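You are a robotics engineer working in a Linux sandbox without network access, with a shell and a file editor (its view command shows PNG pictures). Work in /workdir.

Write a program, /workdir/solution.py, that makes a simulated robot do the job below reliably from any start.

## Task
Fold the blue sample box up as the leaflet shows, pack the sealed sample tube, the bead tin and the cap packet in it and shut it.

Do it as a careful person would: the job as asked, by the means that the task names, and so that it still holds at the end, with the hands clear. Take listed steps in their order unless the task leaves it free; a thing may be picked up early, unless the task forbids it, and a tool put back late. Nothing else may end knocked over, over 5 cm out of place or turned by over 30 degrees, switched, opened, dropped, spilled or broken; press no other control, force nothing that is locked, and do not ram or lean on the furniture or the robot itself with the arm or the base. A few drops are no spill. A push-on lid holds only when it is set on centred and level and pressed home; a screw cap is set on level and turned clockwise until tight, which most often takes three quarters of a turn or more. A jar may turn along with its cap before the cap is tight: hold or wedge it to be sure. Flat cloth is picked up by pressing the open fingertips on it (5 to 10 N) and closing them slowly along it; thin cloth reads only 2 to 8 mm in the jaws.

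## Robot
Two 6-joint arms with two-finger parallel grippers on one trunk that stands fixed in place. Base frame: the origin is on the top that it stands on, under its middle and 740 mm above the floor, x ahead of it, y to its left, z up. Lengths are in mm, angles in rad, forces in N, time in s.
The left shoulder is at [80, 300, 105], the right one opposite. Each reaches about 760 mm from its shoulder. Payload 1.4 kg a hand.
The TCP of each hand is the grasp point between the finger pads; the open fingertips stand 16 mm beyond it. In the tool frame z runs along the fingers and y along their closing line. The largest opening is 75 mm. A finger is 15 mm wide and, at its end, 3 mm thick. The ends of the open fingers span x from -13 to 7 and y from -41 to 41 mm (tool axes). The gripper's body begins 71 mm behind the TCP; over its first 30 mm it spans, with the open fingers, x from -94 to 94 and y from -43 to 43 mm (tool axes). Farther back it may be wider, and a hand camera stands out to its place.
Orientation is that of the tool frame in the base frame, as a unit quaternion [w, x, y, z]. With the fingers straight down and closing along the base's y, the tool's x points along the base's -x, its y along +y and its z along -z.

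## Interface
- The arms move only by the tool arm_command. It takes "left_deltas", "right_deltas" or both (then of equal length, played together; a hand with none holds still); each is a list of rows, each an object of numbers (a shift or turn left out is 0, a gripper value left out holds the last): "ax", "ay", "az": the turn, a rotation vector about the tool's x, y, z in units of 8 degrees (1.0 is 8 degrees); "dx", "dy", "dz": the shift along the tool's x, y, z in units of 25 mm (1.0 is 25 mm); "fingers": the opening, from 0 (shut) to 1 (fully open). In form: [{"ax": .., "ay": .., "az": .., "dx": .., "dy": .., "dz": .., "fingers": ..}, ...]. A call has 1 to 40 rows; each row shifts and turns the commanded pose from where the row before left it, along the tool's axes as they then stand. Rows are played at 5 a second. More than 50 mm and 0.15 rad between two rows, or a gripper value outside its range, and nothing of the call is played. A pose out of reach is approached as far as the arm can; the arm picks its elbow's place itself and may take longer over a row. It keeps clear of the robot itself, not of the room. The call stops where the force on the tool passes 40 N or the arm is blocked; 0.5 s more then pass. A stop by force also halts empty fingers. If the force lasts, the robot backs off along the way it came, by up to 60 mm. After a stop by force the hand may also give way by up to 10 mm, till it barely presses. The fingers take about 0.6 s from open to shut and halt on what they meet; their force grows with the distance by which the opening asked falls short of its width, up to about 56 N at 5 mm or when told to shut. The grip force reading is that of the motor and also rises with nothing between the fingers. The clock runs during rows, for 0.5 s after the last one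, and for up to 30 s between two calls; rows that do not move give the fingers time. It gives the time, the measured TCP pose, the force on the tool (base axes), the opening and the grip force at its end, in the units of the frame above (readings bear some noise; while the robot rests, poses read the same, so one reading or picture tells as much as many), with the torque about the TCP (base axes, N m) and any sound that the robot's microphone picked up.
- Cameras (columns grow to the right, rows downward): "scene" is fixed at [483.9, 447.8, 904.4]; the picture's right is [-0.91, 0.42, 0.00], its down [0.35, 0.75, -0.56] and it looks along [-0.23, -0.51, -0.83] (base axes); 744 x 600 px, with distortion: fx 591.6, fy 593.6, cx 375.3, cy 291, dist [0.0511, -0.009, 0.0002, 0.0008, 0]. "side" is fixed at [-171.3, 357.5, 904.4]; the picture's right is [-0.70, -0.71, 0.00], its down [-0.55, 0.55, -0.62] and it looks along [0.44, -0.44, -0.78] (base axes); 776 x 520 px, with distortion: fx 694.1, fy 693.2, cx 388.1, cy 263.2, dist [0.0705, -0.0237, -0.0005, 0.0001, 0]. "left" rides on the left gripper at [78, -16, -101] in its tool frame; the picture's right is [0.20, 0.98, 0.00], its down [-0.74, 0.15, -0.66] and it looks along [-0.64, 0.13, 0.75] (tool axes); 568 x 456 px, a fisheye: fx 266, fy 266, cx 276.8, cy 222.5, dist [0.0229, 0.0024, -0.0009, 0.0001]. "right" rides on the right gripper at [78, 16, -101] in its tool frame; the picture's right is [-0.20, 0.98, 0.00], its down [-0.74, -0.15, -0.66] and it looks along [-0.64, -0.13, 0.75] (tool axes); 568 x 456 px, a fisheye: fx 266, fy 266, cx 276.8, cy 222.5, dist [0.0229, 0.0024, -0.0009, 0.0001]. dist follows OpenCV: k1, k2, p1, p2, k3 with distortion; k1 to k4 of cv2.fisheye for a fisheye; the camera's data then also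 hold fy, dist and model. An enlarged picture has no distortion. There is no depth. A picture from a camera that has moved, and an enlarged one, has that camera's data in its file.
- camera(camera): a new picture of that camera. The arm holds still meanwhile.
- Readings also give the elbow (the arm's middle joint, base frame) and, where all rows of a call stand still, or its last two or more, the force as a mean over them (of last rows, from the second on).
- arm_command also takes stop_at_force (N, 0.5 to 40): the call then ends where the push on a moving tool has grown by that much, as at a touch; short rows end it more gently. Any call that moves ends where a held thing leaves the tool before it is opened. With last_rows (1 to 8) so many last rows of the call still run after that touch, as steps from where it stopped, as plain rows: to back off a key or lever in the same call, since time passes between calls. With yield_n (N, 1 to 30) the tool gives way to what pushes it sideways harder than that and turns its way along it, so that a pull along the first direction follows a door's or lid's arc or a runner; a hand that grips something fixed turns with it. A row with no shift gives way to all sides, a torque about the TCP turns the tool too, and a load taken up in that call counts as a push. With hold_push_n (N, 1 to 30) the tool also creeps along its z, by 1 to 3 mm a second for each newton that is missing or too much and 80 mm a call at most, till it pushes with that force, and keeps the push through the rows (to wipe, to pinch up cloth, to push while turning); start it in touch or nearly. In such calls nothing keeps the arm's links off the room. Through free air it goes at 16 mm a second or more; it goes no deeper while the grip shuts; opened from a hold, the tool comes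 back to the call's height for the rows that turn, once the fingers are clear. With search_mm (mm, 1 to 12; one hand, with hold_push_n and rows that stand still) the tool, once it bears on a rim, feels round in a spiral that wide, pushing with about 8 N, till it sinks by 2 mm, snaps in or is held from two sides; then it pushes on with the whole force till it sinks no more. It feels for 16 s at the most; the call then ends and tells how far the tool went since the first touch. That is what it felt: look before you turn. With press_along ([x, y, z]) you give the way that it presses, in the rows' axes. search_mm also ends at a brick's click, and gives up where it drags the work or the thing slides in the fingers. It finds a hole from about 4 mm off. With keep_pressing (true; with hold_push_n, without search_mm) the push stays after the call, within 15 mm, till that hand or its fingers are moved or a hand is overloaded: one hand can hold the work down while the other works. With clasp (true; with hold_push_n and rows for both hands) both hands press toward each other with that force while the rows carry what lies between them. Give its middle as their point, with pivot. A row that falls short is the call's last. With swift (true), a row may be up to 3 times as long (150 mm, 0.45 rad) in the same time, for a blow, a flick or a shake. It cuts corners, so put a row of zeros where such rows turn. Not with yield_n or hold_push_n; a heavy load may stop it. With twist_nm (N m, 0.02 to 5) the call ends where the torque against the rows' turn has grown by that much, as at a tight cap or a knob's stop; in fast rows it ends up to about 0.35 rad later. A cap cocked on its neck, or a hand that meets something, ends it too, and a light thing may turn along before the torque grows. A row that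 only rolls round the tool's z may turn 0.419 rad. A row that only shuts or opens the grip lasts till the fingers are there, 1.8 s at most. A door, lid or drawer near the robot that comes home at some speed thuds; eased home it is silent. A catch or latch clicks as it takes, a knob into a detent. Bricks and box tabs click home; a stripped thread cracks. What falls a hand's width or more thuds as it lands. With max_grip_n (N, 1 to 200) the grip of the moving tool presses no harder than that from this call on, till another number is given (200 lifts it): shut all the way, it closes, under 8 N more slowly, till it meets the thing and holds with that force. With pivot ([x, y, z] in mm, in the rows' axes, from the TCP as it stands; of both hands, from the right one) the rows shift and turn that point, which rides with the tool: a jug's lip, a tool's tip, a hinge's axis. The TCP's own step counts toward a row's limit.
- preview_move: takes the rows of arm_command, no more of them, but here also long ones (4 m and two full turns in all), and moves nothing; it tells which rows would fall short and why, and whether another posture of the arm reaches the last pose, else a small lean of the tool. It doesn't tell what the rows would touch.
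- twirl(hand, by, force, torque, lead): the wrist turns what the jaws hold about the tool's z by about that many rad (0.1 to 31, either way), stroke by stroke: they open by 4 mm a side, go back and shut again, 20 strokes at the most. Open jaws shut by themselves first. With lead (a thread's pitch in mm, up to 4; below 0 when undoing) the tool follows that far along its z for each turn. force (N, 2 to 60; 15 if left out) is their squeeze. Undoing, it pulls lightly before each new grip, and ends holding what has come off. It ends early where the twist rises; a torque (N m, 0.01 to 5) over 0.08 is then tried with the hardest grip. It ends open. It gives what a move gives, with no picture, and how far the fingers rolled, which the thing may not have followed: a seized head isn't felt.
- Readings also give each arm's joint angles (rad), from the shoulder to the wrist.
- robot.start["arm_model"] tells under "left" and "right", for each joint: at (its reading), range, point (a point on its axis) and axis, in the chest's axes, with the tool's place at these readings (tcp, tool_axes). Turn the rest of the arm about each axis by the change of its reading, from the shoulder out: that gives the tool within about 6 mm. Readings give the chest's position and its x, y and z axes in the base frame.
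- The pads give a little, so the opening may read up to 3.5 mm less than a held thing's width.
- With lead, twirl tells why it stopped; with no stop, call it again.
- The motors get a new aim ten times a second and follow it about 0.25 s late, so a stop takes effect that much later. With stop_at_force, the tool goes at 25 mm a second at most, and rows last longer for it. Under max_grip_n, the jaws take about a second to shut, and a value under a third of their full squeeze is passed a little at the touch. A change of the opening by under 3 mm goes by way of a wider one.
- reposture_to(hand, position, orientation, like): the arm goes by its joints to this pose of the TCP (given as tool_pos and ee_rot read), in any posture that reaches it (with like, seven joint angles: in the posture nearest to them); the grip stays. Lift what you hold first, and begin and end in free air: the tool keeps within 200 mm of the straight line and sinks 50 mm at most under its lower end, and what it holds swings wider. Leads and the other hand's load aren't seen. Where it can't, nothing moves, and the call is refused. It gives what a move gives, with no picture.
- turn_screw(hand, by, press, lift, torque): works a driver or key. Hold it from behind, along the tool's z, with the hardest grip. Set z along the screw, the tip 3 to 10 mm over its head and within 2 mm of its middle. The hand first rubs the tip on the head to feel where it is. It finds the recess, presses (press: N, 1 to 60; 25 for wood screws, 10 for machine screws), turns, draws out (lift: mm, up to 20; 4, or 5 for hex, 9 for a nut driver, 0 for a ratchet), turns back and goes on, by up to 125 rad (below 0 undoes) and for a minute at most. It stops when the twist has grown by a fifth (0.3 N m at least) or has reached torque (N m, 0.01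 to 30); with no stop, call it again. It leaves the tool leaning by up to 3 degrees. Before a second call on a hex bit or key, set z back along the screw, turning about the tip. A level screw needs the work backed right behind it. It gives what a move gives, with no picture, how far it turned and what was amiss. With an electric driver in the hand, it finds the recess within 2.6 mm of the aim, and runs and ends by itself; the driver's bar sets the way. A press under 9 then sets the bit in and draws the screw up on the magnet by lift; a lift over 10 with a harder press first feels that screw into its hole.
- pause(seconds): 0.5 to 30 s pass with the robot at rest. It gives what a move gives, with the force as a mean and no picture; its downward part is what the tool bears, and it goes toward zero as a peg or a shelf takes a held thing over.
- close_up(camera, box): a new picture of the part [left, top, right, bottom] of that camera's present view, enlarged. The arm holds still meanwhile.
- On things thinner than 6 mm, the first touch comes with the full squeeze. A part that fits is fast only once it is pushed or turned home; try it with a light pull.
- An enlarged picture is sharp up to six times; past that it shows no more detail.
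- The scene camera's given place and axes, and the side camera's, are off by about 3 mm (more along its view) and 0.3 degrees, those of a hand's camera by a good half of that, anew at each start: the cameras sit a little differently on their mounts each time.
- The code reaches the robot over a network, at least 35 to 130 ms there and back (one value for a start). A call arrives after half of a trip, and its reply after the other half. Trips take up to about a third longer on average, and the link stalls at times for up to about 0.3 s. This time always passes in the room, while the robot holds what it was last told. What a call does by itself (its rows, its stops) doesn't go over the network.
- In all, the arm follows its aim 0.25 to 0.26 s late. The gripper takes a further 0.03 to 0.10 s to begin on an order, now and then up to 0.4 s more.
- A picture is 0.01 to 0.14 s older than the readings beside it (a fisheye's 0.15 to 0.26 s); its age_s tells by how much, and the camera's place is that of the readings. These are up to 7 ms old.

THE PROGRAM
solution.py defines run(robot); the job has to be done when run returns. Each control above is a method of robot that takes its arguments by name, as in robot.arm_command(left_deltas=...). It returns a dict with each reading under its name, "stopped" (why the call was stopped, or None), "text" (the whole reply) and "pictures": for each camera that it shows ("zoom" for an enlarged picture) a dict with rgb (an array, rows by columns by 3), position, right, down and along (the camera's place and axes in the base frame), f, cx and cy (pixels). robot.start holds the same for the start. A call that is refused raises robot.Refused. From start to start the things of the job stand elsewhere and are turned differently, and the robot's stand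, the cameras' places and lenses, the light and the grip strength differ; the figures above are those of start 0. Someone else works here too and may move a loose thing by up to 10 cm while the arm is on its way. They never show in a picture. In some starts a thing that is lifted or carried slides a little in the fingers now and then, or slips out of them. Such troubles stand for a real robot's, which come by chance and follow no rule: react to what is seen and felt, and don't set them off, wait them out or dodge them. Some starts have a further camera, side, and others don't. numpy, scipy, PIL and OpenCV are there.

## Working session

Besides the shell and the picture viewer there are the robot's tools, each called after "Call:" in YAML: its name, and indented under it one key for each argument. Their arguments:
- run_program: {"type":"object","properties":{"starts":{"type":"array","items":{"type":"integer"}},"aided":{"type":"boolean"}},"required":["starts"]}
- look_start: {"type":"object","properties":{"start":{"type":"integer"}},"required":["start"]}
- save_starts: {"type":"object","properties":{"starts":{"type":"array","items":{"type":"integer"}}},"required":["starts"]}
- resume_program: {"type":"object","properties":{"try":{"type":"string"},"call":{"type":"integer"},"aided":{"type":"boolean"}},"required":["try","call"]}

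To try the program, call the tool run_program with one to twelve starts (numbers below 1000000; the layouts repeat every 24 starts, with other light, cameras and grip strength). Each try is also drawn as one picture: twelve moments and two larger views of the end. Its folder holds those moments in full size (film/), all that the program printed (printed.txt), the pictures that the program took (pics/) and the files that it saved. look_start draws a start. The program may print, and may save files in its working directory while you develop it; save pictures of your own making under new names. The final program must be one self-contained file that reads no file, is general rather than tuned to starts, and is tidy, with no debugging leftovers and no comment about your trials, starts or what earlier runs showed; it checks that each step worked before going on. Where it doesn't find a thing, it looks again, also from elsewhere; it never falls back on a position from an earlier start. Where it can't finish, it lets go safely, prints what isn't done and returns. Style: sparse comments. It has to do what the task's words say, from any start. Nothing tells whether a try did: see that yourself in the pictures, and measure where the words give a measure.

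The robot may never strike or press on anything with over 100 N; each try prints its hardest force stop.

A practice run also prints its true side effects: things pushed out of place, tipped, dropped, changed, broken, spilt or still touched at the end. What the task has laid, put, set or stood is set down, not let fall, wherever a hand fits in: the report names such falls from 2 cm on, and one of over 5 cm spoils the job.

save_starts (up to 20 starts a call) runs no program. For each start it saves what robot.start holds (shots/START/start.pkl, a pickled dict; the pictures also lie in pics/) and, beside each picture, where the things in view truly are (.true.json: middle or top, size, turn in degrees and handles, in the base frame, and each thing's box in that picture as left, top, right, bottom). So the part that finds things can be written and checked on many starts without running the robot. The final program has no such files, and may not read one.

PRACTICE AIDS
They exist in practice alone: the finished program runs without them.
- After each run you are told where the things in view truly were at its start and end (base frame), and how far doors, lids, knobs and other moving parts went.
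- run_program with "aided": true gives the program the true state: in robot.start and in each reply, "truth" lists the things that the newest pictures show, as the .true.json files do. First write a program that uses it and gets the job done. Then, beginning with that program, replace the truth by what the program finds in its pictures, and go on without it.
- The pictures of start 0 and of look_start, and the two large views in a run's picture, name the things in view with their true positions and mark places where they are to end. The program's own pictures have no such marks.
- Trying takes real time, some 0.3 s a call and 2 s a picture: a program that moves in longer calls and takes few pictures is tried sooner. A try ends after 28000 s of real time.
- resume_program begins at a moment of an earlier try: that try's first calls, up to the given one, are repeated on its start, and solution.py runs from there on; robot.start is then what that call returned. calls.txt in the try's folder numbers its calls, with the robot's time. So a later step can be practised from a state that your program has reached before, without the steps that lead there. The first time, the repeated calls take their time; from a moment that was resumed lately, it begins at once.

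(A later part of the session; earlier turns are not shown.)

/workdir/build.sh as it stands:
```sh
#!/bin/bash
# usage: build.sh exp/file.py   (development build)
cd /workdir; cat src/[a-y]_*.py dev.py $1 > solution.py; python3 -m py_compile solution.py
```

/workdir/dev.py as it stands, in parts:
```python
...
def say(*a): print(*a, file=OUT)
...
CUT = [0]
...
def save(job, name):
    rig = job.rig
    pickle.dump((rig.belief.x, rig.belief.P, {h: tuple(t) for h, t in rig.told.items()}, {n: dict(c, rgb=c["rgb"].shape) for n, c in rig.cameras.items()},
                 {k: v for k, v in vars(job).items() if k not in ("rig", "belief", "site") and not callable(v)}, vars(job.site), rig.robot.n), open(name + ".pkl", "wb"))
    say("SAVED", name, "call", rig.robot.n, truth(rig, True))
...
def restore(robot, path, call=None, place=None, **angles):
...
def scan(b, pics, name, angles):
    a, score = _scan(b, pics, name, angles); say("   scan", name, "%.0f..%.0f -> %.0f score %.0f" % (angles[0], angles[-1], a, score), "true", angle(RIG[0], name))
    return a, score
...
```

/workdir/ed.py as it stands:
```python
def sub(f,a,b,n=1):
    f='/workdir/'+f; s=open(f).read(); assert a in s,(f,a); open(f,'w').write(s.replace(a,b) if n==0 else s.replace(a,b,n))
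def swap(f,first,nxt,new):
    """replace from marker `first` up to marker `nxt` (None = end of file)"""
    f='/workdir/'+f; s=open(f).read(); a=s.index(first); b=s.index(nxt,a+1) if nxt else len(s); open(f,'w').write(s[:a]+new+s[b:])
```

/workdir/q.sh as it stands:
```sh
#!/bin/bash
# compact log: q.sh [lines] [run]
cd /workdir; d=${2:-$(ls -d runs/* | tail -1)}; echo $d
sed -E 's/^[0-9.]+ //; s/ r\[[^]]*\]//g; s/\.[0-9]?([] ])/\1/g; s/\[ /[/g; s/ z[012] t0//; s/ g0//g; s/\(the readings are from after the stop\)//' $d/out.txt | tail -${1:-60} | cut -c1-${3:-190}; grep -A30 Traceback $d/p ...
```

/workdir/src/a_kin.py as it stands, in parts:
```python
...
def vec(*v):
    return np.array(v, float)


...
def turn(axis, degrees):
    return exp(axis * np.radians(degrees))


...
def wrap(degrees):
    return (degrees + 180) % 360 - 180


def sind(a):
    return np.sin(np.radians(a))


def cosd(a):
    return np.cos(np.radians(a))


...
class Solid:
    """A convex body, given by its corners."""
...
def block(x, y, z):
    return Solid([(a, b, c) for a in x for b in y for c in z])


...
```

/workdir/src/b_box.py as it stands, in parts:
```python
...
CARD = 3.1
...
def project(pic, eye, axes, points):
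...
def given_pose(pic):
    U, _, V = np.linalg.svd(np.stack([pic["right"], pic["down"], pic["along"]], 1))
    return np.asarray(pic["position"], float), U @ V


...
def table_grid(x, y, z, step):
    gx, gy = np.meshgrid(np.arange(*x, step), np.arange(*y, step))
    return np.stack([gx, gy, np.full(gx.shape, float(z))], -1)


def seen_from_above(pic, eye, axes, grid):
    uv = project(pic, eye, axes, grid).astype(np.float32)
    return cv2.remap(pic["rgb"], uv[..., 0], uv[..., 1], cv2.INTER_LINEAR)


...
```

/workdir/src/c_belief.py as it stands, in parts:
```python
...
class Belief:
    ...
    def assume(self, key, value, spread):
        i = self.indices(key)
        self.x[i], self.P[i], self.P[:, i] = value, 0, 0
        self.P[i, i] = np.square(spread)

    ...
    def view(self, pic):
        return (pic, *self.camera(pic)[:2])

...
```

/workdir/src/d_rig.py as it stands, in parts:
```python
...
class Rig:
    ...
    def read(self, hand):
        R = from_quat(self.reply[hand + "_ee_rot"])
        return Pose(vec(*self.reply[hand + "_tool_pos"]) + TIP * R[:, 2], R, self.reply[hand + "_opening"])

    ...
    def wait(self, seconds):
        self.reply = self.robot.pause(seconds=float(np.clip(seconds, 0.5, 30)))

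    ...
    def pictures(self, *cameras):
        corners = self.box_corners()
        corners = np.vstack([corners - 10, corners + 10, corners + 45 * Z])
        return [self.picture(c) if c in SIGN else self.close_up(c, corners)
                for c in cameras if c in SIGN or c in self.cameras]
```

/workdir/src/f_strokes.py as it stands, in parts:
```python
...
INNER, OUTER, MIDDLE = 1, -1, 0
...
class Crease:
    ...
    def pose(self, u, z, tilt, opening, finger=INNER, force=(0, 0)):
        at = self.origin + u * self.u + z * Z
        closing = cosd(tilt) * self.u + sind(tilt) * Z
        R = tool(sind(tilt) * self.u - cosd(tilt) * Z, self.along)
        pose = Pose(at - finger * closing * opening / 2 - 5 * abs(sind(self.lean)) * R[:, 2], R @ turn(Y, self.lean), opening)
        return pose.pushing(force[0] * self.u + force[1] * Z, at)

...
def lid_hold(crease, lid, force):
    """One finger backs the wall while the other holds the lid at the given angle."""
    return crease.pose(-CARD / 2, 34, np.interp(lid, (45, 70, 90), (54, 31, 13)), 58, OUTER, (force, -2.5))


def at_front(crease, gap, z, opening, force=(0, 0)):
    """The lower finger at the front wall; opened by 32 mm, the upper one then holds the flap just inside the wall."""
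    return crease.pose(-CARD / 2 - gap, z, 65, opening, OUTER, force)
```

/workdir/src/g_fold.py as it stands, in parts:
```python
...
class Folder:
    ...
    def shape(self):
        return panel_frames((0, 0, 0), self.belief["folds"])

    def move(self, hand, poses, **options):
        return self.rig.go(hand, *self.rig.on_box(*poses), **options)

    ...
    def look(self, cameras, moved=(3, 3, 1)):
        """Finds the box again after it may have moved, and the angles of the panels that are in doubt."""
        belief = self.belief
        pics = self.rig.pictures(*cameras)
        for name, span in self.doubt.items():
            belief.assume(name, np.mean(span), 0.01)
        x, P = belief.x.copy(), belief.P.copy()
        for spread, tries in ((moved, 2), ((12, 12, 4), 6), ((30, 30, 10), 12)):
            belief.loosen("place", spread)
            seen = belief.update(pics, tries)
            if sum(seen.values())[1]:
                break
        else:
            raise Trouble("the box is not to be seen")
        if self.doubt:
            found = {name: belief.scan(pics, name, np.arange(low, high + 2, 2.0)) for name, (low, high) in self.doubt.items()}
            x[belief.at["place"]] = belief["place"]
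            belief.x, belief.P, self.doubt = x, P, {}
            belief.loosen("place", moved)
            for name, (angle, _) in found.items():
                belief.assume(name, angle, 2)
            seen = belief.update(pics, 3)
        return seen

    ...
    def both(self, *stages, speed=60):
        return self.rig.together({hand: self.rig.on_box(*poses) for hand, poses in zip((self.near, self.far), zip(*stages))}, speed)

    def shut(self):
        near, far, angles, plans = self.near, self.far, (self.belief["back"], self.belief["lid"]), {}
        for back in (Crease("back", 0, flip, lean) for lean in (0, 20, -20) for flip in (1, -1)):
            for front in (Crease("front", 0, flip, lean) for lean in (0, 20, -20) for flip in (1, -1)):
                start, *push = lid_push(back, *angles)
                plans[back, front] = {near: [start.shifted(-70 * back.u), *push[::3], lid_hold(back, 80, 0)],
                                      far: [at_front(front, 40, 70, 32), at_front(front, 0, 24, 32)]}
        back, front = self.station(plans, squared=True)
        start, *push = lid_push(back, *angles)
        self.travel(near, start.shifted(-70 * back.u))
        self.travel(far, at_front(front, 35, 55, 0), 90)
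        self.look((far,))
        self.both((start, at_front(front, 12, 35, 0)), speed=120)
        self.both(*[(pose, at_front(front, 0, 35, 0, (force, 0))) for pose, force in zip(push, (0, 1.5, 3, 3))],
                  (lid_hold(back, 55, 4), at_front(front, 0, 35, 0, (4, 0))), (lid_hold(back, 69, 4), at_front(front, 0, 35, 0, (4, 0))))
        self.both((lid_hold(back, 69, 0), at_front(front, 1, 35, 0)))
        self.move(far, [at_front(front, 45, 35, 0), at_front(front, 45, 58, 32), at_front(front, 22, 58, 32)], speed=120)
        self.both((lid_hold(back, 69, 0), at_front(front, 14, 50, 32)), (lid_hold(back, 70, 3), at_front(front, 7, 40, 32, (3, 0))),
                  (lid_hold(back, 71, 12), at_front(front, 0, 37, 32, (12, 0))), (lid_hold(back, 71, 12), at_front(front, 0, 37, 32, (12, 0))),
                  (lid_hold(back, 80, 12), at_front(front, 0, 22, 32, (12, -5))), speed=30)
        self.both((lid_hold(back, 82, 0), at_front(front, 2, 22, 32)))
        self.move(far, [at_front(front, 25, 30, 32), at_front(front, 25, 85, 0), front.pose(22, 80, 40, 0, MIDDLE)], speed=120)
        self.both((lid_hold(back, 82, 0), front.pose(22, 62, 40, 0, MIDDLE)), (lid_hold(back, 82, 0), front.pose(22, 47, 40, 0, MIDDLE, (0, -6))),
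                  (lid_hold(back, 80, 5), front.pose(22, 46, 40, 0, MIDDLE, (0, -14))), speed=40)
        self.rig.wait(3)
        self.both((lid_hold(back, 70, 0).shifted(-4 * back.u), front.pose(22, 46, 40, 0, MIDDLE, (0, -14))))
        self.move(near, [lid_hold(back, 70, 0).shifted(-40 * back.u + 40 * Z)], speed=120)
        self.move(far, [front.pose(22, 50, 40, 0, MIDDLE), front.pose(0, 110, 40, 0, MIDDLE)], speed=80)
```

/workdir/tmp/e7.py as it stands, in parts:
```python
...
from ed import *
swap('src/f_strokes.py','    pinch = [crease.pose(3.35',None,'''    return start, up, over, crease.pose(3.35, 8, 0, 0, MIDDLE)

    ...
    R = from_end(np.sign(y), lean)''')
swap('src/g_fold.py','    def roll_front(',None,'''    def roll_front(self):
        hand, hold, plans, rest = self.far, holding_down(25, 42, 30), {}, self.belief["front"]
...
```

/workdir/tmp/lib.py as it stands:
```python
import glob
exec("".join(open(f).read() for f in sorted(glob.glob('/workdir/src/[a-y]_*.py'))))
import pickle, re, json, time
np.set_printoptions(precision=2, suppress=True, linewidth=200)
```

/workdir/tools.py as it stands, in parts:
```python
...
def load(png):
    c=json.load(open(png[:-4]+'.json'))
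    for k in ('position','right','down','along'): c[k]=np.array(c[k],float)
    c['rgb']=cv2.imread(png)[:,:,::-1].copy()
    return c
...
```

```bash
cd /workdir && ./q.sh 90
```

```text
runs/060_start13
station [('back', np.float64(1.0), -20), ('front', np.float64(1.0), 0)] 0.2s [313 -103  180] margin 0.18 crowd 0
#365 shut:1400 |r [0 231 41] d[0 0 -1] F[0 0 1] o58 hind-=94 back=41  
#366 shut:1401 |l [2 -107 56] d[2 -1 1] F[1 1 1] o0 g46 wing-=87  
   seen ['left'] [214   0] [313 -103  180]  !rim 82(84) !lid 30(24) 0.1s
   seen ['left'] [217   0] [313 -103  180]  !rim 82(84) !lid 30(24) 0.6s
   seen ['left'] [219  79] [317 -113   180]  !rim 82(84) !lid 30(24) 1.4s
#368 shut:1403 |r [-0 161 41 ] d[-0 -0 -2] F[0 1 0] o58 |l [1 -85 35] d[1 -2 0] F[0 -1 0] o0 g45  
#369 shut:1404 |r [0 126 61] d[0 1 -0] F[-1 2 0] o58 |l [1 -72 35] d[1 -1 0] F[0 0 0] o0 g45 box 312 -109 180 back=50  
#370 shut:1404 |r [0 86 69] d[0 -0 0] F[-1 3 0] o58 |l [1 -70 36] d[1 -0 1] F[0 -1 0] o0 g45 box 313 -111 -180 lid=33 back=72  
#371 shut:1404 |r [1 51 59] d[1 -1 -1] F[-1 0 2] o58 |l [1 -69 36] d[1 0 1] F[1 -2 0] o0 g45 box 312 -112 180 lid=43 back=90  
#372 shut:1404 |r [1 43 51 ] d[1 -3 0] F[0 3 1] o58 |l [1 -69 36] d[1 1 1] F[0 -2 -1] o0 g45 box 312 -111 180 lid=65  
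#373 shut:1406 |r [0 46 49] d[0 -0 -1 ] F[0 -1 2] o58 g1 |l [0 -71 36 ] d[0 -0 1 ] F[1 -1 0] o0 g45  
#374 shut:1407 |l [1 -109 74] d[1 -0 1] F[-1 -1 0] o31  
#375 shut:1407 |l [1 -87 74] d[1 -1 1] F[2 -1 0] o31  
#376 shut:1408 |r [2 44 49] d[2 -2 -0] F[-1 2 2] o58 |l [2 -72 60] d[2 0 2] F[0 -1 0] o31 box 312 -112 180 flap=69 lid=67  
#377 shut:1408 |r [2 38 52] d[2 -7 2] F[1 12 3] o58 g2 |l [2 -62 59] d[2 1 8] F[1 -16 3] o31 box 312 -109 179 flap=98 lid=65 fore+=91 fore-=91 hind+=97 hind-=97  
#378 shut:1408 |r [2 39 49] d[2 -5 3] F[2 14 8] o58 |l [3 -60 55] d[3 3 18] F[-2 -25 17] o30 box 312 -111 179 flap=88 lid=72 hind+=102 hind-=102  
#379 shut:1411 |r [1 43 48] d[1 -0 2] F[2 6 10] o58 |l [2 -63 50] d[2 2 13] F[-2 -5 5] o32 g2 box 312 -112 179 flap=82 lid=75 fore+=90 fore-=90 hind-=94 hind+=93  
#380 shut:1412 |l [2 -97 84] d[2 -1 -0] F[0 0 -1] o0 g45 box 311 -112 179 lid=77 flap=56  
#381 shut:1412 |l [1 -47 80] d[1 -0 0] F[2 0 0] o0 g45  
#382 shut:1413 |r [1 44 45] d[1 0 0 ] F[-1 0 1] o58 |l [2 -46 54] d[2 0 -0] F[-1 0 6] o0 g45 flap=32 lid=86  
#383 shut:1413 |r [2 43 45] d[2 -1 -0] F[1 5 -2] o58 g2 |l [0 -47 40] d[0 -0 -5] F[0 -2 17] o0 g45 flap=-43 rim=93 inner=86 back=88 lid=93  
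#384 wait hind-=89 hind+=89  
#385 shut:1416 |r [4 53 46] d[4 2 -3] F[-2 0 0] o58 |l [1 -47 40 ] d[1 -0 -6 ] F[2 -1 16] o0 g45  
#386 shut:1417 |r [3 89 86] d[3 2 -3] F[1 0 0] o58  
#387 shut:1418 |l [3 -56 82] d[3 2 2] F[1 0 0] o0 g45 box 311 -106 -180 flap=-6 lid=79 back=85  
#388 shut:1418 |l [1 -68 111] d[1 0 1] F[0 -1 -1] o0 g45 box 313 -79 -180 lid=67 back=83  
SAVED shut call 388 box 313 -79 -180 flap=-6 lid=67 rim=94 back=83 inner=85 front=89 wing+=87 wing-=87 fore+=90 hind+=89 fore-=90 hind-=89 
#389 wait  
20:19:29
```

```bash
cd /workdir && python3 - <<'E'
from ed import *
sub('src/f_strokes.py','''opened by 32 mm, the upper one then holds the flap just inside the wall."""
    return crease.pose(-CARD / 2 - gap, z, 65, opening, OUTER, force)''','''opened by 36 mm, the upper one then holds the flap just inside the wall."""
    return crease.pose(-CARD / 2 - gap, z, 68, opening, OUTER, force)''')
sub('src/g_fold.py','[at_front(front, 40, 70, 32), at_front(front, 0, 24, 32)]','[at_front(front, 45, 70, 36), at_front(front, 0, 17, 36)]')
swap('src/g_fold.py','        self.look((far,))\n        self.both((start','        self.both((lid_hold(back, 82, 0), front.pose(22, 62','''        self.look((far, near))
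        self.both((start, at_front(front, 12, 35, 0)), speed=120)
        self.both(*[(pose, at_front(front, 0, 35, 0, (force, 0))) for pose, force in zip(push, (0, 1.5, 3, 3))],
                  (lid_hold(back, 55, 4), at_front(front, 0, 35, 0, (4, 0))), (lid_hold(back, 69, 4), at_front(front, 0, 35, 0, (4, 0))))
        self.both((lid_hold(back, 69, 0), at_front(front, 1, 35, 0)))
        self.move(far, [at_front(front, 45, 35, 0), at_front(front, 45, 68, 36), at_front(front, 8, 68, 36)], speed=120)
        self.both((lid_hold(back, 69, 0), at_front(front, 8, 50, 36)), (lid_hold(back, 71, 1), at_front(front, 8, 34, 36, (0, -2))),
                  (lid_hold(back, 71, 13), at_front(front, 0, 33, 36, (13, 0))), (lid_hold(back, 71, 13), at_front(front, 0, 33, 36, (13, 0))),
                  (lid_hold(back, 80, 11), at_front(front, 0, 17, 36, (11, -6))), speed=30)
        self.both((lid_hold(back, 83, 0), at_front(front, 2, 17, 36)))
        self.move(far, [at_front(front, 25, 25, 36), at_front(front, 25, 85, 0), front.pose(22, 80, 40, 0, MIDDLE)], speed=120)
''')
sub('src/g_fold.py','''            found = {name: belief.scan(pics, name, np.arange(low, high + 2, 2.0)) for name, (low, high) in self.doubt.items()}
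''','''            found = {}
            for name, (low, high) in self.doubt.items():
                found[name] = belief.scan(pics, name, np.arange(low, high + 2, 2.0))
                belief.assume(name, found[name][0], 0.01)
''')
sub('src/g_fold.py','belief.assume(name, angle, 2)','belief.assume(name, angle, 2 * len(found))')
E
cat > exp/r6.py <<'E'
def run(robot):
    job = restore(robot, "059_start13/raise_back", hindP=93, hindM=94)
    job.doubt = {"back": (0, 70), "lid": (0, 40)}
    job.look((job.far, "scene", "side"))
    say(job.belief["back"], job.belief["lid"])
    CUT[0] = 4
    job.shut(); save(job, "shut")
    job.rig.wait(5)
    job.rig.pictures("scene", "left", "right")
E
./build.sh exp/r6.py
```

```text
(no output)
```

Call:
resume_program:
  try: "059_start13"
  call: 363
  aided: true

```text
start 13: the program ran to its end; ended at 701 s after 35 calls; force stops 0; side effects: none; picture: runs/061_start13/film.png
truly, at the start (base frame, mm): blue sample box middle [197.0, -170.0, 2.0], turned 104.0 degrees; sealed sample tube middle [194.0, 58.0, 21.0], turned -166.0 degrees; blue sample box inside top [195.0, -171.0, 3.0], turned 104.0 degrees; bead tin middle [213.0, 160.0, 18.0], turned -166.0 degrees; cap packet middle [131.0, 140.0, 18.0], turned -162.0 degrees; blue sample box left front ear middle [312.0, -248.0, 2.0], turned to -0.0 degrees (shut 90.0, open 0.0); blue sample box inner wall middle [333.0, -137.0, 2.0], turned to 0.0 degrees (shut 90.0, open 0.0); blue sample box left side middle [222.0, -270.0, 2.0], turned to 0.0 degrees (shut 90.0, open 0.0); blue sample box wall top middle [309.0, -142.0, 2.0], turned to -0.0 degrees (shut 90.0, open 0.0); blue sample box front wall middle [285.0, -148.0, 2.0],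 turned to -0.0 degrees (shut 90.0, open 0.0); blue sample box left back ear middle [134.0, -292.0, 2.0], turned to 0.0 degrees (shut 90.0, open 0.0); blue sample box right front ear middle [262.0, -48.0, 2.0], turned to -0.0 degrees (shut 90.0, open 0.0); sample board middle [182.0, 106.0, 7.0], turned -166.0 degrees; blue sample box back wall middle [109.0, -192.0, 2.0], turned to -0.0 degrees (shut 90.0, open 0.0); blue sample box right side middle [172.0, -70.0, 2.0], turned to 0.0 degrees (shut 90.0, open 0.0); green wiping cloth middle [242.0, -618.0, 19.0], its own corners [[267.0, -687.0, 1.0], [330.0, -607.0, 19.0], [292.0, -580.0, 19.0], [179.0, -700.0, 1.0]], 28% lying open
truly, at the end (base frame, mm): blue sample box middle [311.0, -99.0, 2.0], turned 178.0 degrees; sealed sample tube middle [194.0, 58.0, 21.0], turned -166.0 degrees; blue sample box inside top [311.0, -101.0, 3.0], turned 178.0 degrees; bead tin middle [213.0, 160.0, 18.0], turned -166.0 degrees; cap packet middle [131.0, 140.0, 18.0], turned -162.0 degrees; blue sample box wall top middle [314.0, -33.0, 45.0], turned to 86.6 degrees (shut 90.0, open 0.0); blue sample box back wall middle [309.0, -169.0, 23.0], turned to 87.8 degrees (shut 90.0, open 0.0); blue sample box front wall middle [314.0, -30.0, 23.0], turned to 89.3 degrees (shut 90.0, open 0.0); blue sample box inner wall middle [314.0, -37.0, 24.0], turned to 92.9 degrees (shut 90.0, open 0.0); blue sample box right back ear middle [252.0, -163.0, 23.0], turned to 89.4 degrees (shut 90.0, open 0.0); blue sample box lid flap middle [313.0, -41.0, 21.0], turned to 83.9 degrees (shut 90.0, open 0.0); blue sample box left back ear middle [366.0, -167.0, 23.0], turned to 90.7 degrees (shut 90.0, open 0.0); blue sample box lid middle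 [311.0, -106.0, 41.0], turned to 95.1 degrees (shut 90.0, open 0.0); blue sample box right front ear middle [259.0, -31.0, 23.0], turned to 89.5 degrees (shut 90.0, open 0.0); blue sample box right lid wing middle [233.0, -101.0, 25.0], turned to 87.5 degrees (shut 90.0, open 0.0); blue sample box left lid wing middle [389.0, -107.0, 25.0], turned to 87.6 degrees (shut 90.0, open 0.0)
truly, parts that move: blue sample box left front ear turns from 90 (shut) to 0 (open) degrees: -0 at the start, -0 to 90.7 on the way, 89.5 at the end; blue sample box inner wall turns from 90 (shut) to 0 (open) degrees: 0 at the start, 0 to 94.6 on the way, 92.9 at the end; blue sample box left side turns from 90 (shut) to 0 (open) degrees: 0 at the start, 0 to 88.8 on the way, 88.8 at the end; blue sample box wall top turns from 90 (shut) to 0 (open) degrees: -0 at the start, -0 to 86.6 on the way, 86.6 at the end; blue sample box front wall turns from 90 (shut) to 0 (open) degrees: -0 at the start, -0 to 90.6 on the way, 89.3 at the end; blue sample box left back ear turns from 90 (shut) to 0 (open) degrees: 0 at the start, 0 to 95.2 on the way, 90.7 at the end; blue sample box right front ear turns from 90 (shut) to 0 (open) degrees: -0 at the start, -0 to 90 on the way, 89.5 at the end; blue sample box back wall turns from 90 (shut) to 0 (open) degrees: -0 at the start, -0 to 90.8 on the way, 87.8 at the end
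```

```bash
cd /workdir && ./q.sh 90
```

```text
runs/061_start13
   seen ['left', 'scene', 'side'] [447 175] [313 -103  179]  !rim 82(84) !lid 20(24) 0.2s
   scan back 0..70 -> 46 score 59 true nan
   scan lid 0..40 -> 20 score 54 true 24.3
   seen ['left', 'scene', 'side'] [393 288] [314 -104   180]  0.1s
23.45421031638181
station [('back', np.float64(1.0), -20), ('front', np.float64(1.0), 0)] 0.1s [314 -104   180] margin 0.18 crowd 0
#368 shut:1403 |r [-0 236 35] d[-0 -0 -1] F[0 0 1] o58 hind-=94 back=41  
#369 shut:1404 |l [0 -106 55] d[0 -1 0] F[0 0 1] o0 g46  
   seen ['left', 'right'] [262 156] [315 -102   180]  0.2s
#372 shut:1406 |r [-0 167 35] d[-0 -0 -1 ] F[-1 1 0] o58 |l [2 -83 34] d[2 -0 -0] F[1 -1 0] o0 g45 wing-=87  
#373 shut:1407 |r [0 132 60] d[0 -0 0] F[-1 1 0] o58 |l [1 -72 36] d[1 -1 1] F[1 -2 1] o0 g45 box 311 -99 180 back=48  
#374 shut:1407 |r [1 91 70] d[1 -1 -0] F[0 1 0] o58 |l [1 -70 36] d[1 -0 1] F[0 -2 0] o0 g46 box 312 -100 180 lid=32 back=70  
#375 shut:1407 |r [1 56 62] d[1 -1 -1] F[0 0 2] o58 |l [0 -70 36] d[0 0 1] F[0 -1 0] o0 g45 box 312 -101 179 lid=41 back=88  
#376 shut:1407 |r [1 46 53] d[1 -3 0] F[1 3 1] o58 g1 |l [0 -69 36] d[0 0 1] F[0 -3 0] o0 g45 box 312 -100 179 back=91 lid=58  
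#377 shut:1407 |r [1 44 50] d[1 -2 -0] F[0 3 1] o58 |l [0 -69 36] d[0 0 1] F[0 -3 1] o0 g45 box 312 -101 179 lid=66  
#378 shut:1409 |r [1 45 50] d[1 -1 -0] F[-1 0 1] o58 g1 |l [0 -71 36] d[0 0 1] F[-1 0 0] o0 g45  
#379 shut:1410 |l [0 -111 67 ] d[0 -0 -1] F[0 0 -1] o24  
#380 shut:1410 |l [0 -72 85] d[0 -1 0] F[2 0 0] o36  
#381 shut:1411 |r [1 45 50] d[1 -1 -0] F[-1 0 1] o58 |l [1 -73 68] d[1 -1 2 ] F[0 -1 0] o36  
#382 shut:1411 |r [4 41 48] d[4 -4 -1] F[0 4 -1] o58 g2 |l [2 -66 53 ] d[2 1 2] F[0 -5 2] o36 box 311 -98 177 flap=88 back=88 lid=73  
#383 shut:1411 |r [4 39 48 ] d[4 -5 0] F[2 10 0] o58 g3 |l [3 -62 41] d[3 1 2] F[-1 -10 5] o36 box 311 -100 178 flap=105 back=91 hind+=95  
#384 shut:1411 |r [4 39 46] d[4 -5 0] F[1 11 4] o58 g3 |l [2 -62 33] d[2 1 -0] F[0 -9 5] o36 flap=107 lid=78  
#385 shut:1414 |r [3 43 43] d[3 -0 -2 ] F[0 2 3] o58 |l [2 -65 33] d[2 -0 -0] F[0 0 0] o36 box 311 -101 178 flap=93 back=88 lid=84 hind+=93  
#386 shut:1415 |l [1 -95 85] d[1 -0 0] F[1 1 -1] o0 g44  
#387 shut:1415 |l [2 -48 81] d[2 -1 1] F[1 -1 0] o0 g44 box 311 -100 178  
#388 shut:1416 |r [3 45 42] d[3 1 -3] F[-1 0 1] o58 |l [1 -50 51] d[1 -3 -3] F[0 0 1] o0 g44 rim=86 flap=88 inner=93 lid=91 hind+=90 hind-=90  
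#389 shut:1416 |r [3 40 45 ] d[3 -3 -1] F[1 3 -2] o58 g2 |l [2 -52 37] d[2 -5 -8] F[0 -3 14] o0 g44 box 311 -99 178 flap=85 lid=94 hind-=92  
#390 wait  
#391 shut:1419 |r [2 52 46 ] d[2 2 -4] F[-1 0 0] o58 |l [2 -51 37] d[2 -4 -8] F[1 -1 14] o0 g43  
#392 shut:1420 |r [2 88 85] d[2 1 -4] F[0 -1 -1] o58  
#393 shut:1421 |l [0 -59 81] d[0 -1 1] F[1 0 -1] o0 g44  
#394 shut:1421 |l [1 -68 111 ] d[1 0 1 ] F[-1 0 0] o0 g44  
SAVED shut call 394 box 311 -99 178 rim=87 back=88 front=89 inner=93 hind+=89 flap=84 hind-=91 lid=95 fore+=90 fore-=90 wing+=88 
#395 wait  
20:24:21
```

```bash
cd /workdir && python3 - <<'E'
import json,glob,cv2,numpy as np
rows=[]
for s in range(24):
    f=glob.glob(f'/workdir/shots/{s}/pics/*.true.json'); d={}
    for g in f:
        t=json.load(open(g)); t=t if isinstance(t,list) else t['things']
        for x in t: d[x['name']]=x
    print(s,[(k.split()[-1],*map(int,d[k]['centre'][:2]),int(d[k]['yaw'])) for k in ('sample board','sealed sample tube','bead tin','cap packet') if k in d],[k for k in d if 'box' not in k and k not in ('sample board','sealed sample tube','bead tin','cap packet')], {tuple(d[k]['size']) for k in ('sealed sample tube','bead tin','cap packet') if k in d}-{(117,26,26),(46,46,20),(50,40,20)})
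ims=[]
for s,c in ((0,'left'),(2,'left'),(6,'left'),(14,'left'),(16,'left'),(9,'left')):
    ims.append(cv2.imread(glob.glob(f'shots/{s}/pics/*{c}.png')[0])[:330,60:510])
cv2.imwrite('tmp/m.png',np.vstack([np.hstack(ims[:3]),np.hstack(ims[3:])]))
E
```

```text
0 [('board', 281, 167, -21), ('tube', 299, 214, -21), ('tin', 225, 140, -21), ('packet', 304, 109, -17)] [] set()
1 [('board', 248, -101, -170), ('tube', 257, -151, -170), ('tin', 281, -49, -170), ('packet', 199, -65, -166)] [] set()
2 [('board', 301, 194, -49), ('tube', 338, 226, -49), ('tin', 239, 196, -49), ('packet', 295, 132, -45)] [] set()
3 [('board', 157, -119, -94), ('tube', 206, -123, -94), ('tin', 115, -75, -94), ('packet', 109, -158, -90)] ['short black tube'] set()
4 [('board', 211, -175, -1), ('tube', 211, -125, -1), ('tin', 168, -219, -1), ('packet', 252, -220, 3)] ['yellow wiping cloth', 'short black tube'] set()
5 [('board', 261, 136, -75), ('tube', 308, 148, -75), ('tin', 206, 165, -75), ('packet', 228, 84, -71)] [] set()
6 [('board', 282, 322, 9), ('tube', 274, 372, 9), ('tin', 247, 271, 9), ('packet', 330, 284, 13)] ['green wiping cloth'] set()
7 [('board', 203, 153, -88), ('tube', 253, 155, -88), ('tin', 156, 193, -88), ('packet', 159, 109, -84)] ['green wiping cloth'] set()
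8 [('board', 211, 76, -150), ('tube', 235, 33, -150), ('tin', 225, 135, -150), ('packet', 152, 94, -146)] [] set()
9 [('board', 251, 200, -37), ('tube', 282, 241, -37), ('tin', 191, 189, -37), ('packet', 258, 139, -33)] [] set()
10 [('board', 251, 207, 105), ('tube', 202, 194, 105), ('tin', 306, 178, 105), ('packet', 284, 259, 109)] [] set()
11 [('board', 307, 181, -74), ('tube', 355, 195, -74), ('tin', 252, 208, -74), ('packet', 275, 128, -70)] [] set()
12 [('tube', 333, 35, 164), ('tin', 399, 116, 164), ('packet', 318, 139, 168)] [] set()
13 [('board', 182, 106, -166), ('tube', 194, 58, -166), ('tin', 213, 160, -166), ('packet', 131, 140, -162)] ['green wiping cloth'] set()
14 [('board', 320, 258, -70), ('tube', 368, 276, -70), ('tin', 263, 282, -70), ('packet', 292, 203, -66)] ['green wiping cloth'] set()
15 [('tube', 279, 116, -93), ('tin', 186, 164, -93), ('packet', 181, 80, -89)] [] set()
16 [('board', 292, 359, 23), ('tube', 272, 406, 23), ('tin', 270, 301, 23), ('packet', 348, 334, 27)] ['green wiping cloth'] set()
17 [('board', 221, 158, -95), ('tube', 272, 154, -95), ('tin', 180, 203, -95), ('packet', 173, 120, -91)] [] set()
18 [('board', 249, 226, -23), ('tube', 268, 271, -23), ('tin', 192, 201, -23), ('packet', 270, 168, -19)] ['green wiping cloth'] set()
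19 [('board', 250, 167, -85), ('tube', 299, 171, -85), ('tin', 202, 205, -85), ('packet', 209, 121, -81)] [] set()
20 [('tube', 283, 31, -111), ('tin', 209, 104, -111), ('packet', 179, 26, -107)] [] set()
21 [('board', 243, 179, 81), ('tube', 193, 187, 81), ('tin', 281, 131, 81), ('packet', 294, 214, 85)] [] set()
22 [('board', 261, 98, -165), ('tube', 275, 49, -165), ('tin', 290, 152, -165), ('packet', 209, 130, -161)] [] set()
23 [('board', 285, 181, 98), ('tube', 236, 174, 98), ('tin', 335, 146, 98), ('packet', 323, 229, 102)] ['green wiping cloth'] set()
```

View /workdir/tmp/m.png

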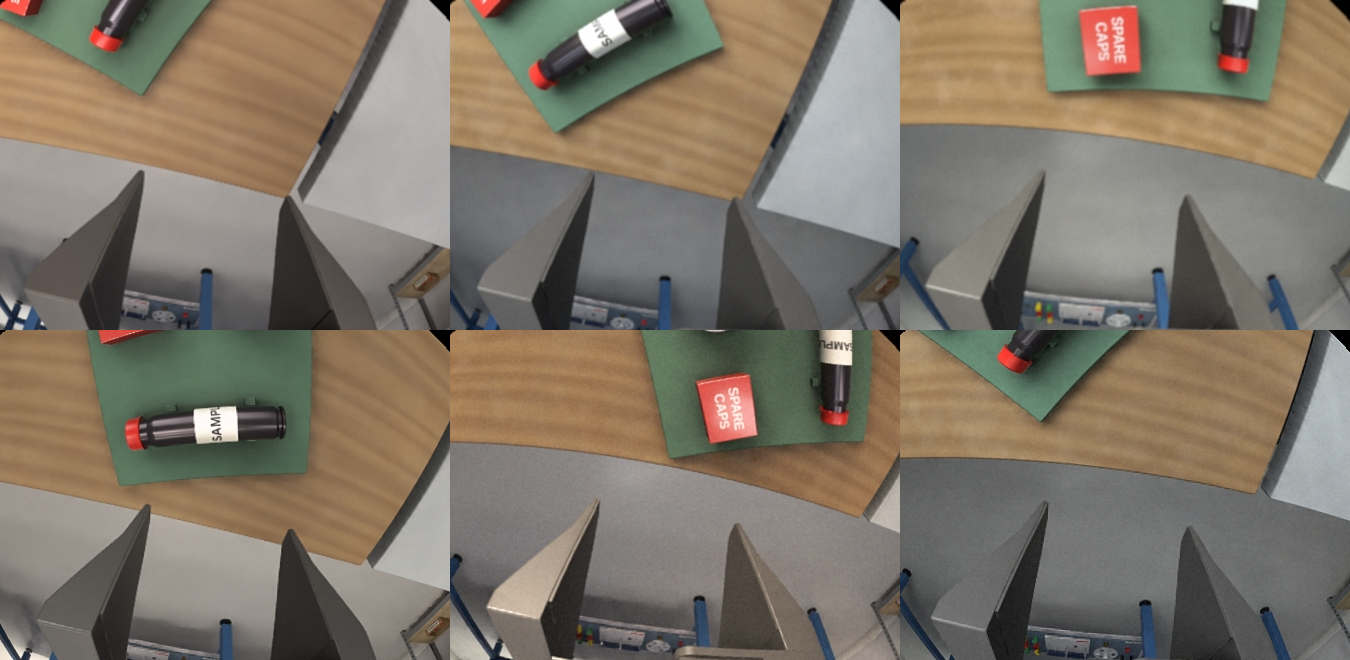

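```bash
cd /workdir && python3 - <<'E'
import json,glob,cv2,numpy as np
ims=[]
for s in (3,4,13,1,7,20):
  for c in ('scene',):
    g=glob.glob(f'/workdir/shots/{s}/pics/*{c}*.true.json')[0]
    t=json.load(open(g)); t=t if isinstance(t,list) else t['things']
    for x in t:
        if x['name']=='short black tube' or x['name']=='sample board' and s==3: print(s,x)
    b=np.array([x['box'] for x in t if x['name'] in ('bead tin','cap packet','sealed sample tube','short black tube') and 'box' in x])
    im=cv2.imread(g.replace('.true.json','.png'))
    if not len(b): b=np.array([[300,300,400,400]])
    cx,cy=(b[:,0].min()+b[:,2].max())//2,(b[:,1].min()+b[:,3].max())//2
    ims.append(cv2.resize(cv2.getRectSubPix(im,(200,160),(float(cx),float(cy))),None,fx=2.2,fy=2.2,interpolation=cv2.INTER_CUBIC))
cv2.imwrite('tmp/m.png',np.vstack([np.hstack(ims[:3]),np.hstack(ims[3:])]))
E
```

```text
3 {'name': 'short black tube', 'centre': [421.0, -580.0, 63.0], 'size': [26.0, 26.0, 115.0], 'yaw': -90.0, 'tilt': 0, 'foot_top_z': [5.0, 120.0]}
3 {'name': 'short black tube', 'centre': [363.0, -580.0, 63.0], 'size': [26.0, 26.0, 115.0], 'yaw': -90.0, 'tilt': 0, 'foot_top_z': [5.0, 120.0]}
3 {'name': 'short black tube', 'centre': [305.0, -580.0, 63.0], 'size': [26.0, 26.0, 115.0], 'yaw': -90.0, 'tilt': 0, 'foot_top_z': [5.0, 120.0]}
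3 {'name': 'sample board', 'centre': [157.0, -119.0, 7.0], 'size': [170.0, 200.0, 14.0], 'yaw': -94.0, 'tilt': 0, 'foot_top_z': [0.0, 14.0], 'box': [366, 355, 539, 495]}
4 {'name': 'short black tube', 'centre': [413.0, -630.0, 63.0], 'size': [26.0, 26.0, 115.0], 'yaw': -90.0, 'tilt': 0, 'foot_top_z': [5.0, 120.0]}
4 {'name': 'short black tube', 'centre': [355.0, -630.0, 63.0], 'size': [26.0, 26.0, 115.0], 'yaw': -90.0, 'tilt': 0, 'foot_top_z': [5.0, 120.0]}
```

View /workdir/tmp/m.png

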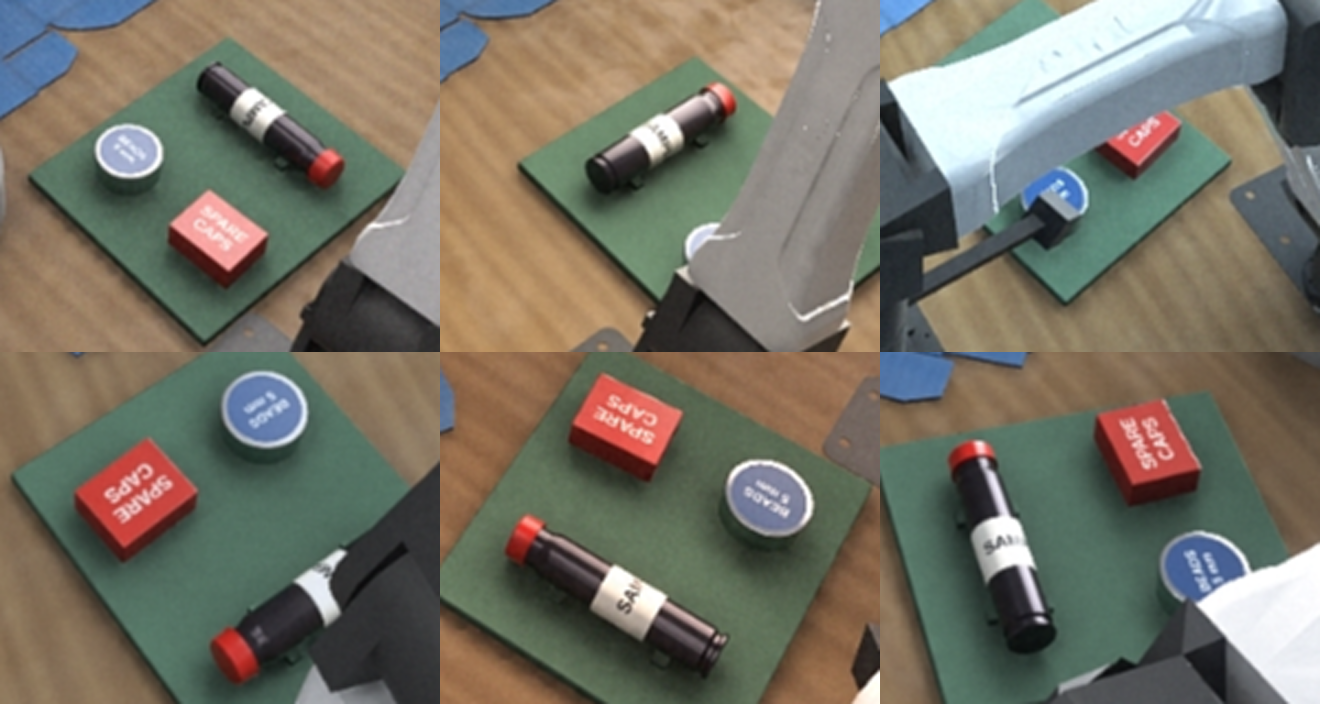

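```bash
cd /workdir && cat > src/e_things.py <<'E'


# ---------------------------------------------------------------- the things to pack

def disc(radius, z):
    return np.array([(radius * cosd(a), radius * sind(a), z) for a in range(0, 360, 15)])


def barrel(start, end, radius=13.0):
    return np.array([(x, radius * cosd(a), 13 + radius * sind(a)) for x in (start, end) for a in range(0, 360, 30)])


class Thing(NamedTuple):
    """Its body, the height at which it is matched, its patches of colour, and the widths across it by the jaws' turn."""
    body: Solid
    level: float
    patches: dict
    turns: range
    widths: dict


PACKET = block((-25, 25), (-20, 20), (0, 20))
THINGS = {
    "sample tube": Thing(Solid(barrel(-58.5, 58.5)), 13,
                         {"red": [barrel(47, 58.5, 12)], "pale": [barrel(-13, 15)], "dark": [barrel(-58, -15), barrel(17, 44)]},
                         range(0, 360, 10), {0: 26, 180: 26}),
    "bead tin": Thing(Solid(np.vstack([disc(23, 0), disc(23, 20)])), 20, {"blue": [disc(18, 20)], "pale": [disc(23, 20)]},
                      range(1), dict.fromkeys(range(0, 360, 30), 46)),
    "cap packet": Thing(PACKET, 20, {"red": [PACKET.corners]}, range(0, 180, 10), {0: 40, 180: 40, 90: 50, 270: 50}),
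}


def colours(rgb, light):
    r, g, b = np.moveaxis(rgb.astype(np.float32), -1, 0)
    low, high = rgb.min(-1).astype(np.float32), rgb.max(-1).astype(np.float32)
    return {"red": r - g > 2 * np.abs(g - b) + 0.12 * r + 8, "blue": (b - r > 0.07 * (b + r + 20)) & (b > 1.06 * g),
            "pale": (low > 0.62 * high) & (low > 0.85 * light), "dark": (high < 0.7 * light) & (high - low < 0.3 * high + 8)}


def stencils(name, yaw, eye, step):
    """For each of the thing's colours, what it should cover and what it should leave free, as seen from the eye."""
    thing, half = THINGS[name], int(80 / step if name == "sample tube" else 56 / step)
    masks = {}
    for colour, patches in thing.patches.items():
        mask = np.zeros((2 * half + 1, 2 * half + 1), np.uint8)
        for patch in patches:
            p = patch @ turn(Z, yaw).T
            flat = (eye + (p - eye) * (eye[2] - thing.level) / (eye[2] - p[:, 2:]))[:, :2] / step + half
            cv2.fillConvexPoly(mask, cv2.convexHull(np.round(flat * 16).astype(np.int32)), 1, shift=4)
        away = cv2.distanceTransform(1 - mask, cv2.DIST_L2, 3) * step
        masks[colour] = mask > 0, (away > 0) & (away < 7)
    if name == "bead tin":
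        label = cv2.dilate(masks["blue"][0].astype(np.uint8), np.ones((3, 3), np.uint8)) > 0
        masks = {"blue": (masks["blue"][0], label & False), "pale": (masks["pale"][0] & ~label, masks["pale"][1])}
    return {colour: (on / on.sum() - off / max(off.sum(), 1)).astype(np.float32) for colour, (on, off) in masks.items()}


def match_thing(name, view, around, span, step, turns):
    """The best match within the span around a place on what the thing lies on: score from 0 to 1, place and turn."""
    span += 80
    grid = table_grid(*[(c - span, c + span) for c in around[:2]], around[2] + THINGS[name].level, step)
    maps = colours(seen_from_above(*view, grid), np.median(view[0]["rgb"].max(-1)))
    seen = seen_from_above(dict(view[0], rgb=np.ones(view[0]["rgb"].shape[:2], np.uint8)), *view[1:], grid)
    best = (-1,)
    for yaw in turns:
        parts = [cv2.matchTemplate((maps[colour] * seen).astype(np.float32), stencil, cv2.TM_CCORR).clip(0, 1)
                 for colour, stencil in stencils(name, yaw, view[1] - around, step).items()]
        _, score, _, at = cv2.minMaxLoc(np.prod(parts, axis=0) ** (1 / len(parts)))
        edge = (len(grid) - len(parts[0])) // 2
        best = max(best, (score, *grid[at[1] + edge, at[0] + edge, :2], yaw))
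    return best[0], vec(*best[1:3], around[2]), best[3]


def find_thing(name, view, around, span):
    _, at, yaw = match_thing(name, view, around, span, 2.0, THINGS[name].turns)
    return match_thing(name, view, at, 12, 1.0, [yaw] if name == "bead tin" else np.arange(yaw - 10, yaw + 11, 2))
E
cat > tmp/t_items.py <<'E'
exec(open('/workdir/tmp/lib.py').read())
FULLN={"sample tube":"sealed sample tube","bead tin":"bead tin","cap packet":"cap packet"}
for s in range(24):
    st=pickle.load(open(f'/workdir/shots/{s}/start.pkl','rb')); tr={}
    for g in glob.glob(f'/workdir/shots/{s}/pics/*.true.json'):
        t=json.load(open(g))
        for x in (t if isinstance(t,list) else t['things']): tr[x['name']]=x
    c=np.mean([tr[n]['centre'] for n in FULLN.values()],0); c[2]=8
    line=f'{s:2d} '
    t0=time.time()
    for cam in ('scene','side'):
        if cam not in st['pictures']: continue
        pic=st['pictures'][cam]; view=(pic,*given_pose(pic)); line+=' |'
        for n in THINGS:
            sc,at,yaw=find_thing(n,view,c,260); T=tr[FULLN[n]]
            e=np.linalg.norm(at[:2]-T['centre'][:2]); ey=wrap(yaw-T['yaw']) if n=="sample tube" else wrap(2*(yaw-T['yaw']))/2 if n=="cap packet" else 0
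            line+=' %.2f %s'%(sc,'%d/%d'%(e,ey) if e<20 else 'X')
    print(line)
print(time.time()-t0)
E
python3 tmp/t_items.py
```

```text
 0  | 0.33 X 0.50 11/0 0.84 11/-1 | 0.40 7/1 0.91 6/0 0.83 7/-1
 1  | 0.48 8/0 0.98 7/0 0.92 6/0 | 0.59 4/0 0.56 X 0.82 4/-6
 2  | 0.34 X 0.43 17/0 0.85 18/-1 | 0.51 10/1 0.40 4/0 0.38 4/-5
 3  | 0.33 14/2 0.77 7/0 0.81 6/2 | 0.37 10/2 0.83 4/0 0.82 3/0
 4  | 0.31 12/5 0.53 X 0.09 X | 0.48 3/-1 0.51 X 0.85 1/9
 5  | 0.20 X 0.54 X 0.92 X | 0.43 X 0.31 X 0.52 X
 6  | 0.52 9/3 0.68 6/0 0.85 7/1 | 0.42 X 0.45 X 0.33 12/19
 7  | 0.36 6/-4 0.82 11/0 0.90 10/2 | 0.34 X 0.56 X 0.88 2/4
 8  | 0.40 6/-2 0.43 2/0 0.94 1/-2 | 0.46 4/4 0.40 X 0.93 6/-2
 9  | 0.44 X 0.57 17/0 0.49 17/1 | 0.34 X 0.50 0/0 0.05 X
10  | 0.45 18/-3 0.41 16/0 0.93 14/1 | 0.41 6/1 0.38 4/0 0.94 4/1
11  | 0.33 X 0.62 X 0.84 5/0 | 0.00 X 0.59 5/0 0.00 X
12  | 0.35 3/-8 0.56 4/0 0.29 X | 0.47 8/2 0.65 8/0 0.81 13/16
13  | 0.39 X 0.53 7/0 0.54 4/10 | 0.44 13/-4 0.52 X 0.66 13/84
14  | 0.34 X 0.93 7/0 0.60 9/-86 | 0.31 13/2 0.72 5/0 0.85 5/-2
15  | 0.33 X 0.71 4/0 0.75 7/-5 | 0.42 5/1 0.79 6/0 0.69 12/-9
16  | 0.43 14/1 0.71 11/0 0.93 11/1 | 0.44 X 0.39 6/0 0.83 X
17  | 0.46 10/1 0.81 2/0 0.80 3/5 | 0.00 X 0.50 7/0 0.00 X
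18  | 0.45 5/-1 0.26 X 0.60 7/-1 | 0.51 12/1 0.58 7/0 0.92 8/-1
19  | 0.31 X 0.52 2/0 0.93 3/1 | 0.31 X 0.57 X 0.84 9/1
20  | 0.44 5/1 0.73 5/0 0.93 5/-1 | 0.40 8/9 0.39 X 0.47 15/-35
21  | 0.13 17/-27 0.28 X 0.20 X | 0.40 6/5 0.54 4/0 0.93 6/-3
22  | 0.56 7/-1 0.94 6/0 0.86 6/3 | 0.31 X 0.77 5/0 0.66 5/7
23  | 0.17 X 0.38 X 0.44 10/38 | 0.21 12/0 0.33 X 0.94 5/0
1.174443244934082
```

```bash
cd /workdir && ls runs/059_start13/pics | head -6; cat runs/059_start13/pics/$(ls runs/059_start13/pics | grep left.json | head -1) | tr -d ' \n' | cut -c1-500; echo; cat > tmp/collect.py <<'E'
exec(open('/workdir/tmp/lib.py').read())
import collections
FULLN={"sample tube":"sealed sample tube","bead tin":"bead tin","cap packet":"cap packet"}
TR={}
for s in range(24):
    TR[s]={}
    for g in glob.glob(f'/workdir/shots/{s}/pics/*.true.json'):
        t=json.load(open(g))
        for x in (t if isinstance(t,list) else t['things']): TR[s][x['name']]=x
def load(f):
    d=json.load(open(f)); d['rgb']=cv2.imread(f[:-5]+'.png')[...,::-1].copy(); return d
if __name__=='__main__':
  out=collections.defaultdict(list)
  for f in glob.glob('/workdir/runs/*/pics/*left.json')+glob.glob('/workdir/runs/*/pics/*right.json')+glob.glob('/workdir/shots/*/pics/*left.json')+glob.glob('/workdir/shots/*/pics/*right.json'):
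    s=int(re.search(r'(?:start|shots/)(\d+)',f)[1]); d=json.load(open(f))
    if 'position' not in d: continue
    eye,axes=given_pose(d)
    for n,N in FULLN.items():
        c=np.array(TR[s%24][N]['centre']); uv=project(d,eye,axes,c)
        if np.linalg.norm((c-eye)[:2])<0.9*eye[2] and 50<uv[0]<520 and 45<uv[1]<260: out[n,s].append(f)
  print({k:len(v) for k,v in sorted(out.items())})
  pickle.dump(dict(out),open('/workdir/tmp/itemviews.pkl','wb'))
E
python3 tmp/collect.py
```

```text
373_zoom.json
373_zoom.png
377_left.json
377_left.png
381_right.json
381_right.png
{"position":[283.2,84.8,172.5],"right":[0.9524,0.2689,-0.1437],"down":[0.2373,-0.3578,0.9032],"along":[0.1915,-0.8942,-0.4046],"f":266.0,"cx":276.8,"cy":222.5,"fy":266.0,"dist":[0.0229,0.0024,-0.0009,0.0001],"model":"fisheye","age_s":0.231}

{('bead tin', 1): 19, ('bead tin', 12): 3, ('cap packet', 9): 1, ('cap packet', 16): 1, ('sample tube', 11): 1, ('sample tube', 13): 6, ('sample tube', 14): 1}
```

```bash
cd /workdir && cat > tmp/t_maps.py <<'E'
__name__='x'
exec(open('/workdir/tmp/collect.py').read())
V=pickle.load(open('/workdir/tmp/itemviews.pkl','rb')); rows=[]
cases=[(n,s,fs[0]) for (n,s),fs in V.items()]+[('sample tube',s,f'/workdir/shots/{s}/pics/000_scene.json') for s in (3,7,20)]+[('bead tin',8,f'/workdir/shots/8/pics/000_scene.json')]
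for n,s,f in cases:
    pic=load(f); view=(pic,*given_pose(pic)); c=np.array(TR[s][FULLN[n]]['centre']); c[2]=8
    sc,at,yaw=find_thing(n,view,c,40)
    grid=table_grid((at[0]-70,at[0]+69.9),(at[1]-70,at[1]+69.9),8+THINGS[n].level,0.7)[:200,:200]
    im=seen_from_above(*view,grid); m=colours(im,np.median(pic['rgb'].max(-1))); o=np.zeros_like(im)+90
    for k,col in (('dark',(0,0,0)),('pale',(255,255,255)),('blue',(0,0,255)),('red',(255,0,0))): o[m[k]]=col
    cv2.putText(o,'%d %.2f'%(s,sc),(2,14),0,0.5,(255,255,0)); rows.append(np.vstack([im,o]))
while len(rows)%6: rows.append(rows[0]*0)
cv2.imwrite('/workdir/tmp/m.png',np.vstack([np.hstack(rows[i:i+6]) for i in range(0,len(rows),6)])[...,::-1])
E
python3 tmp/t_maps.py
```

```text
(no output)
```

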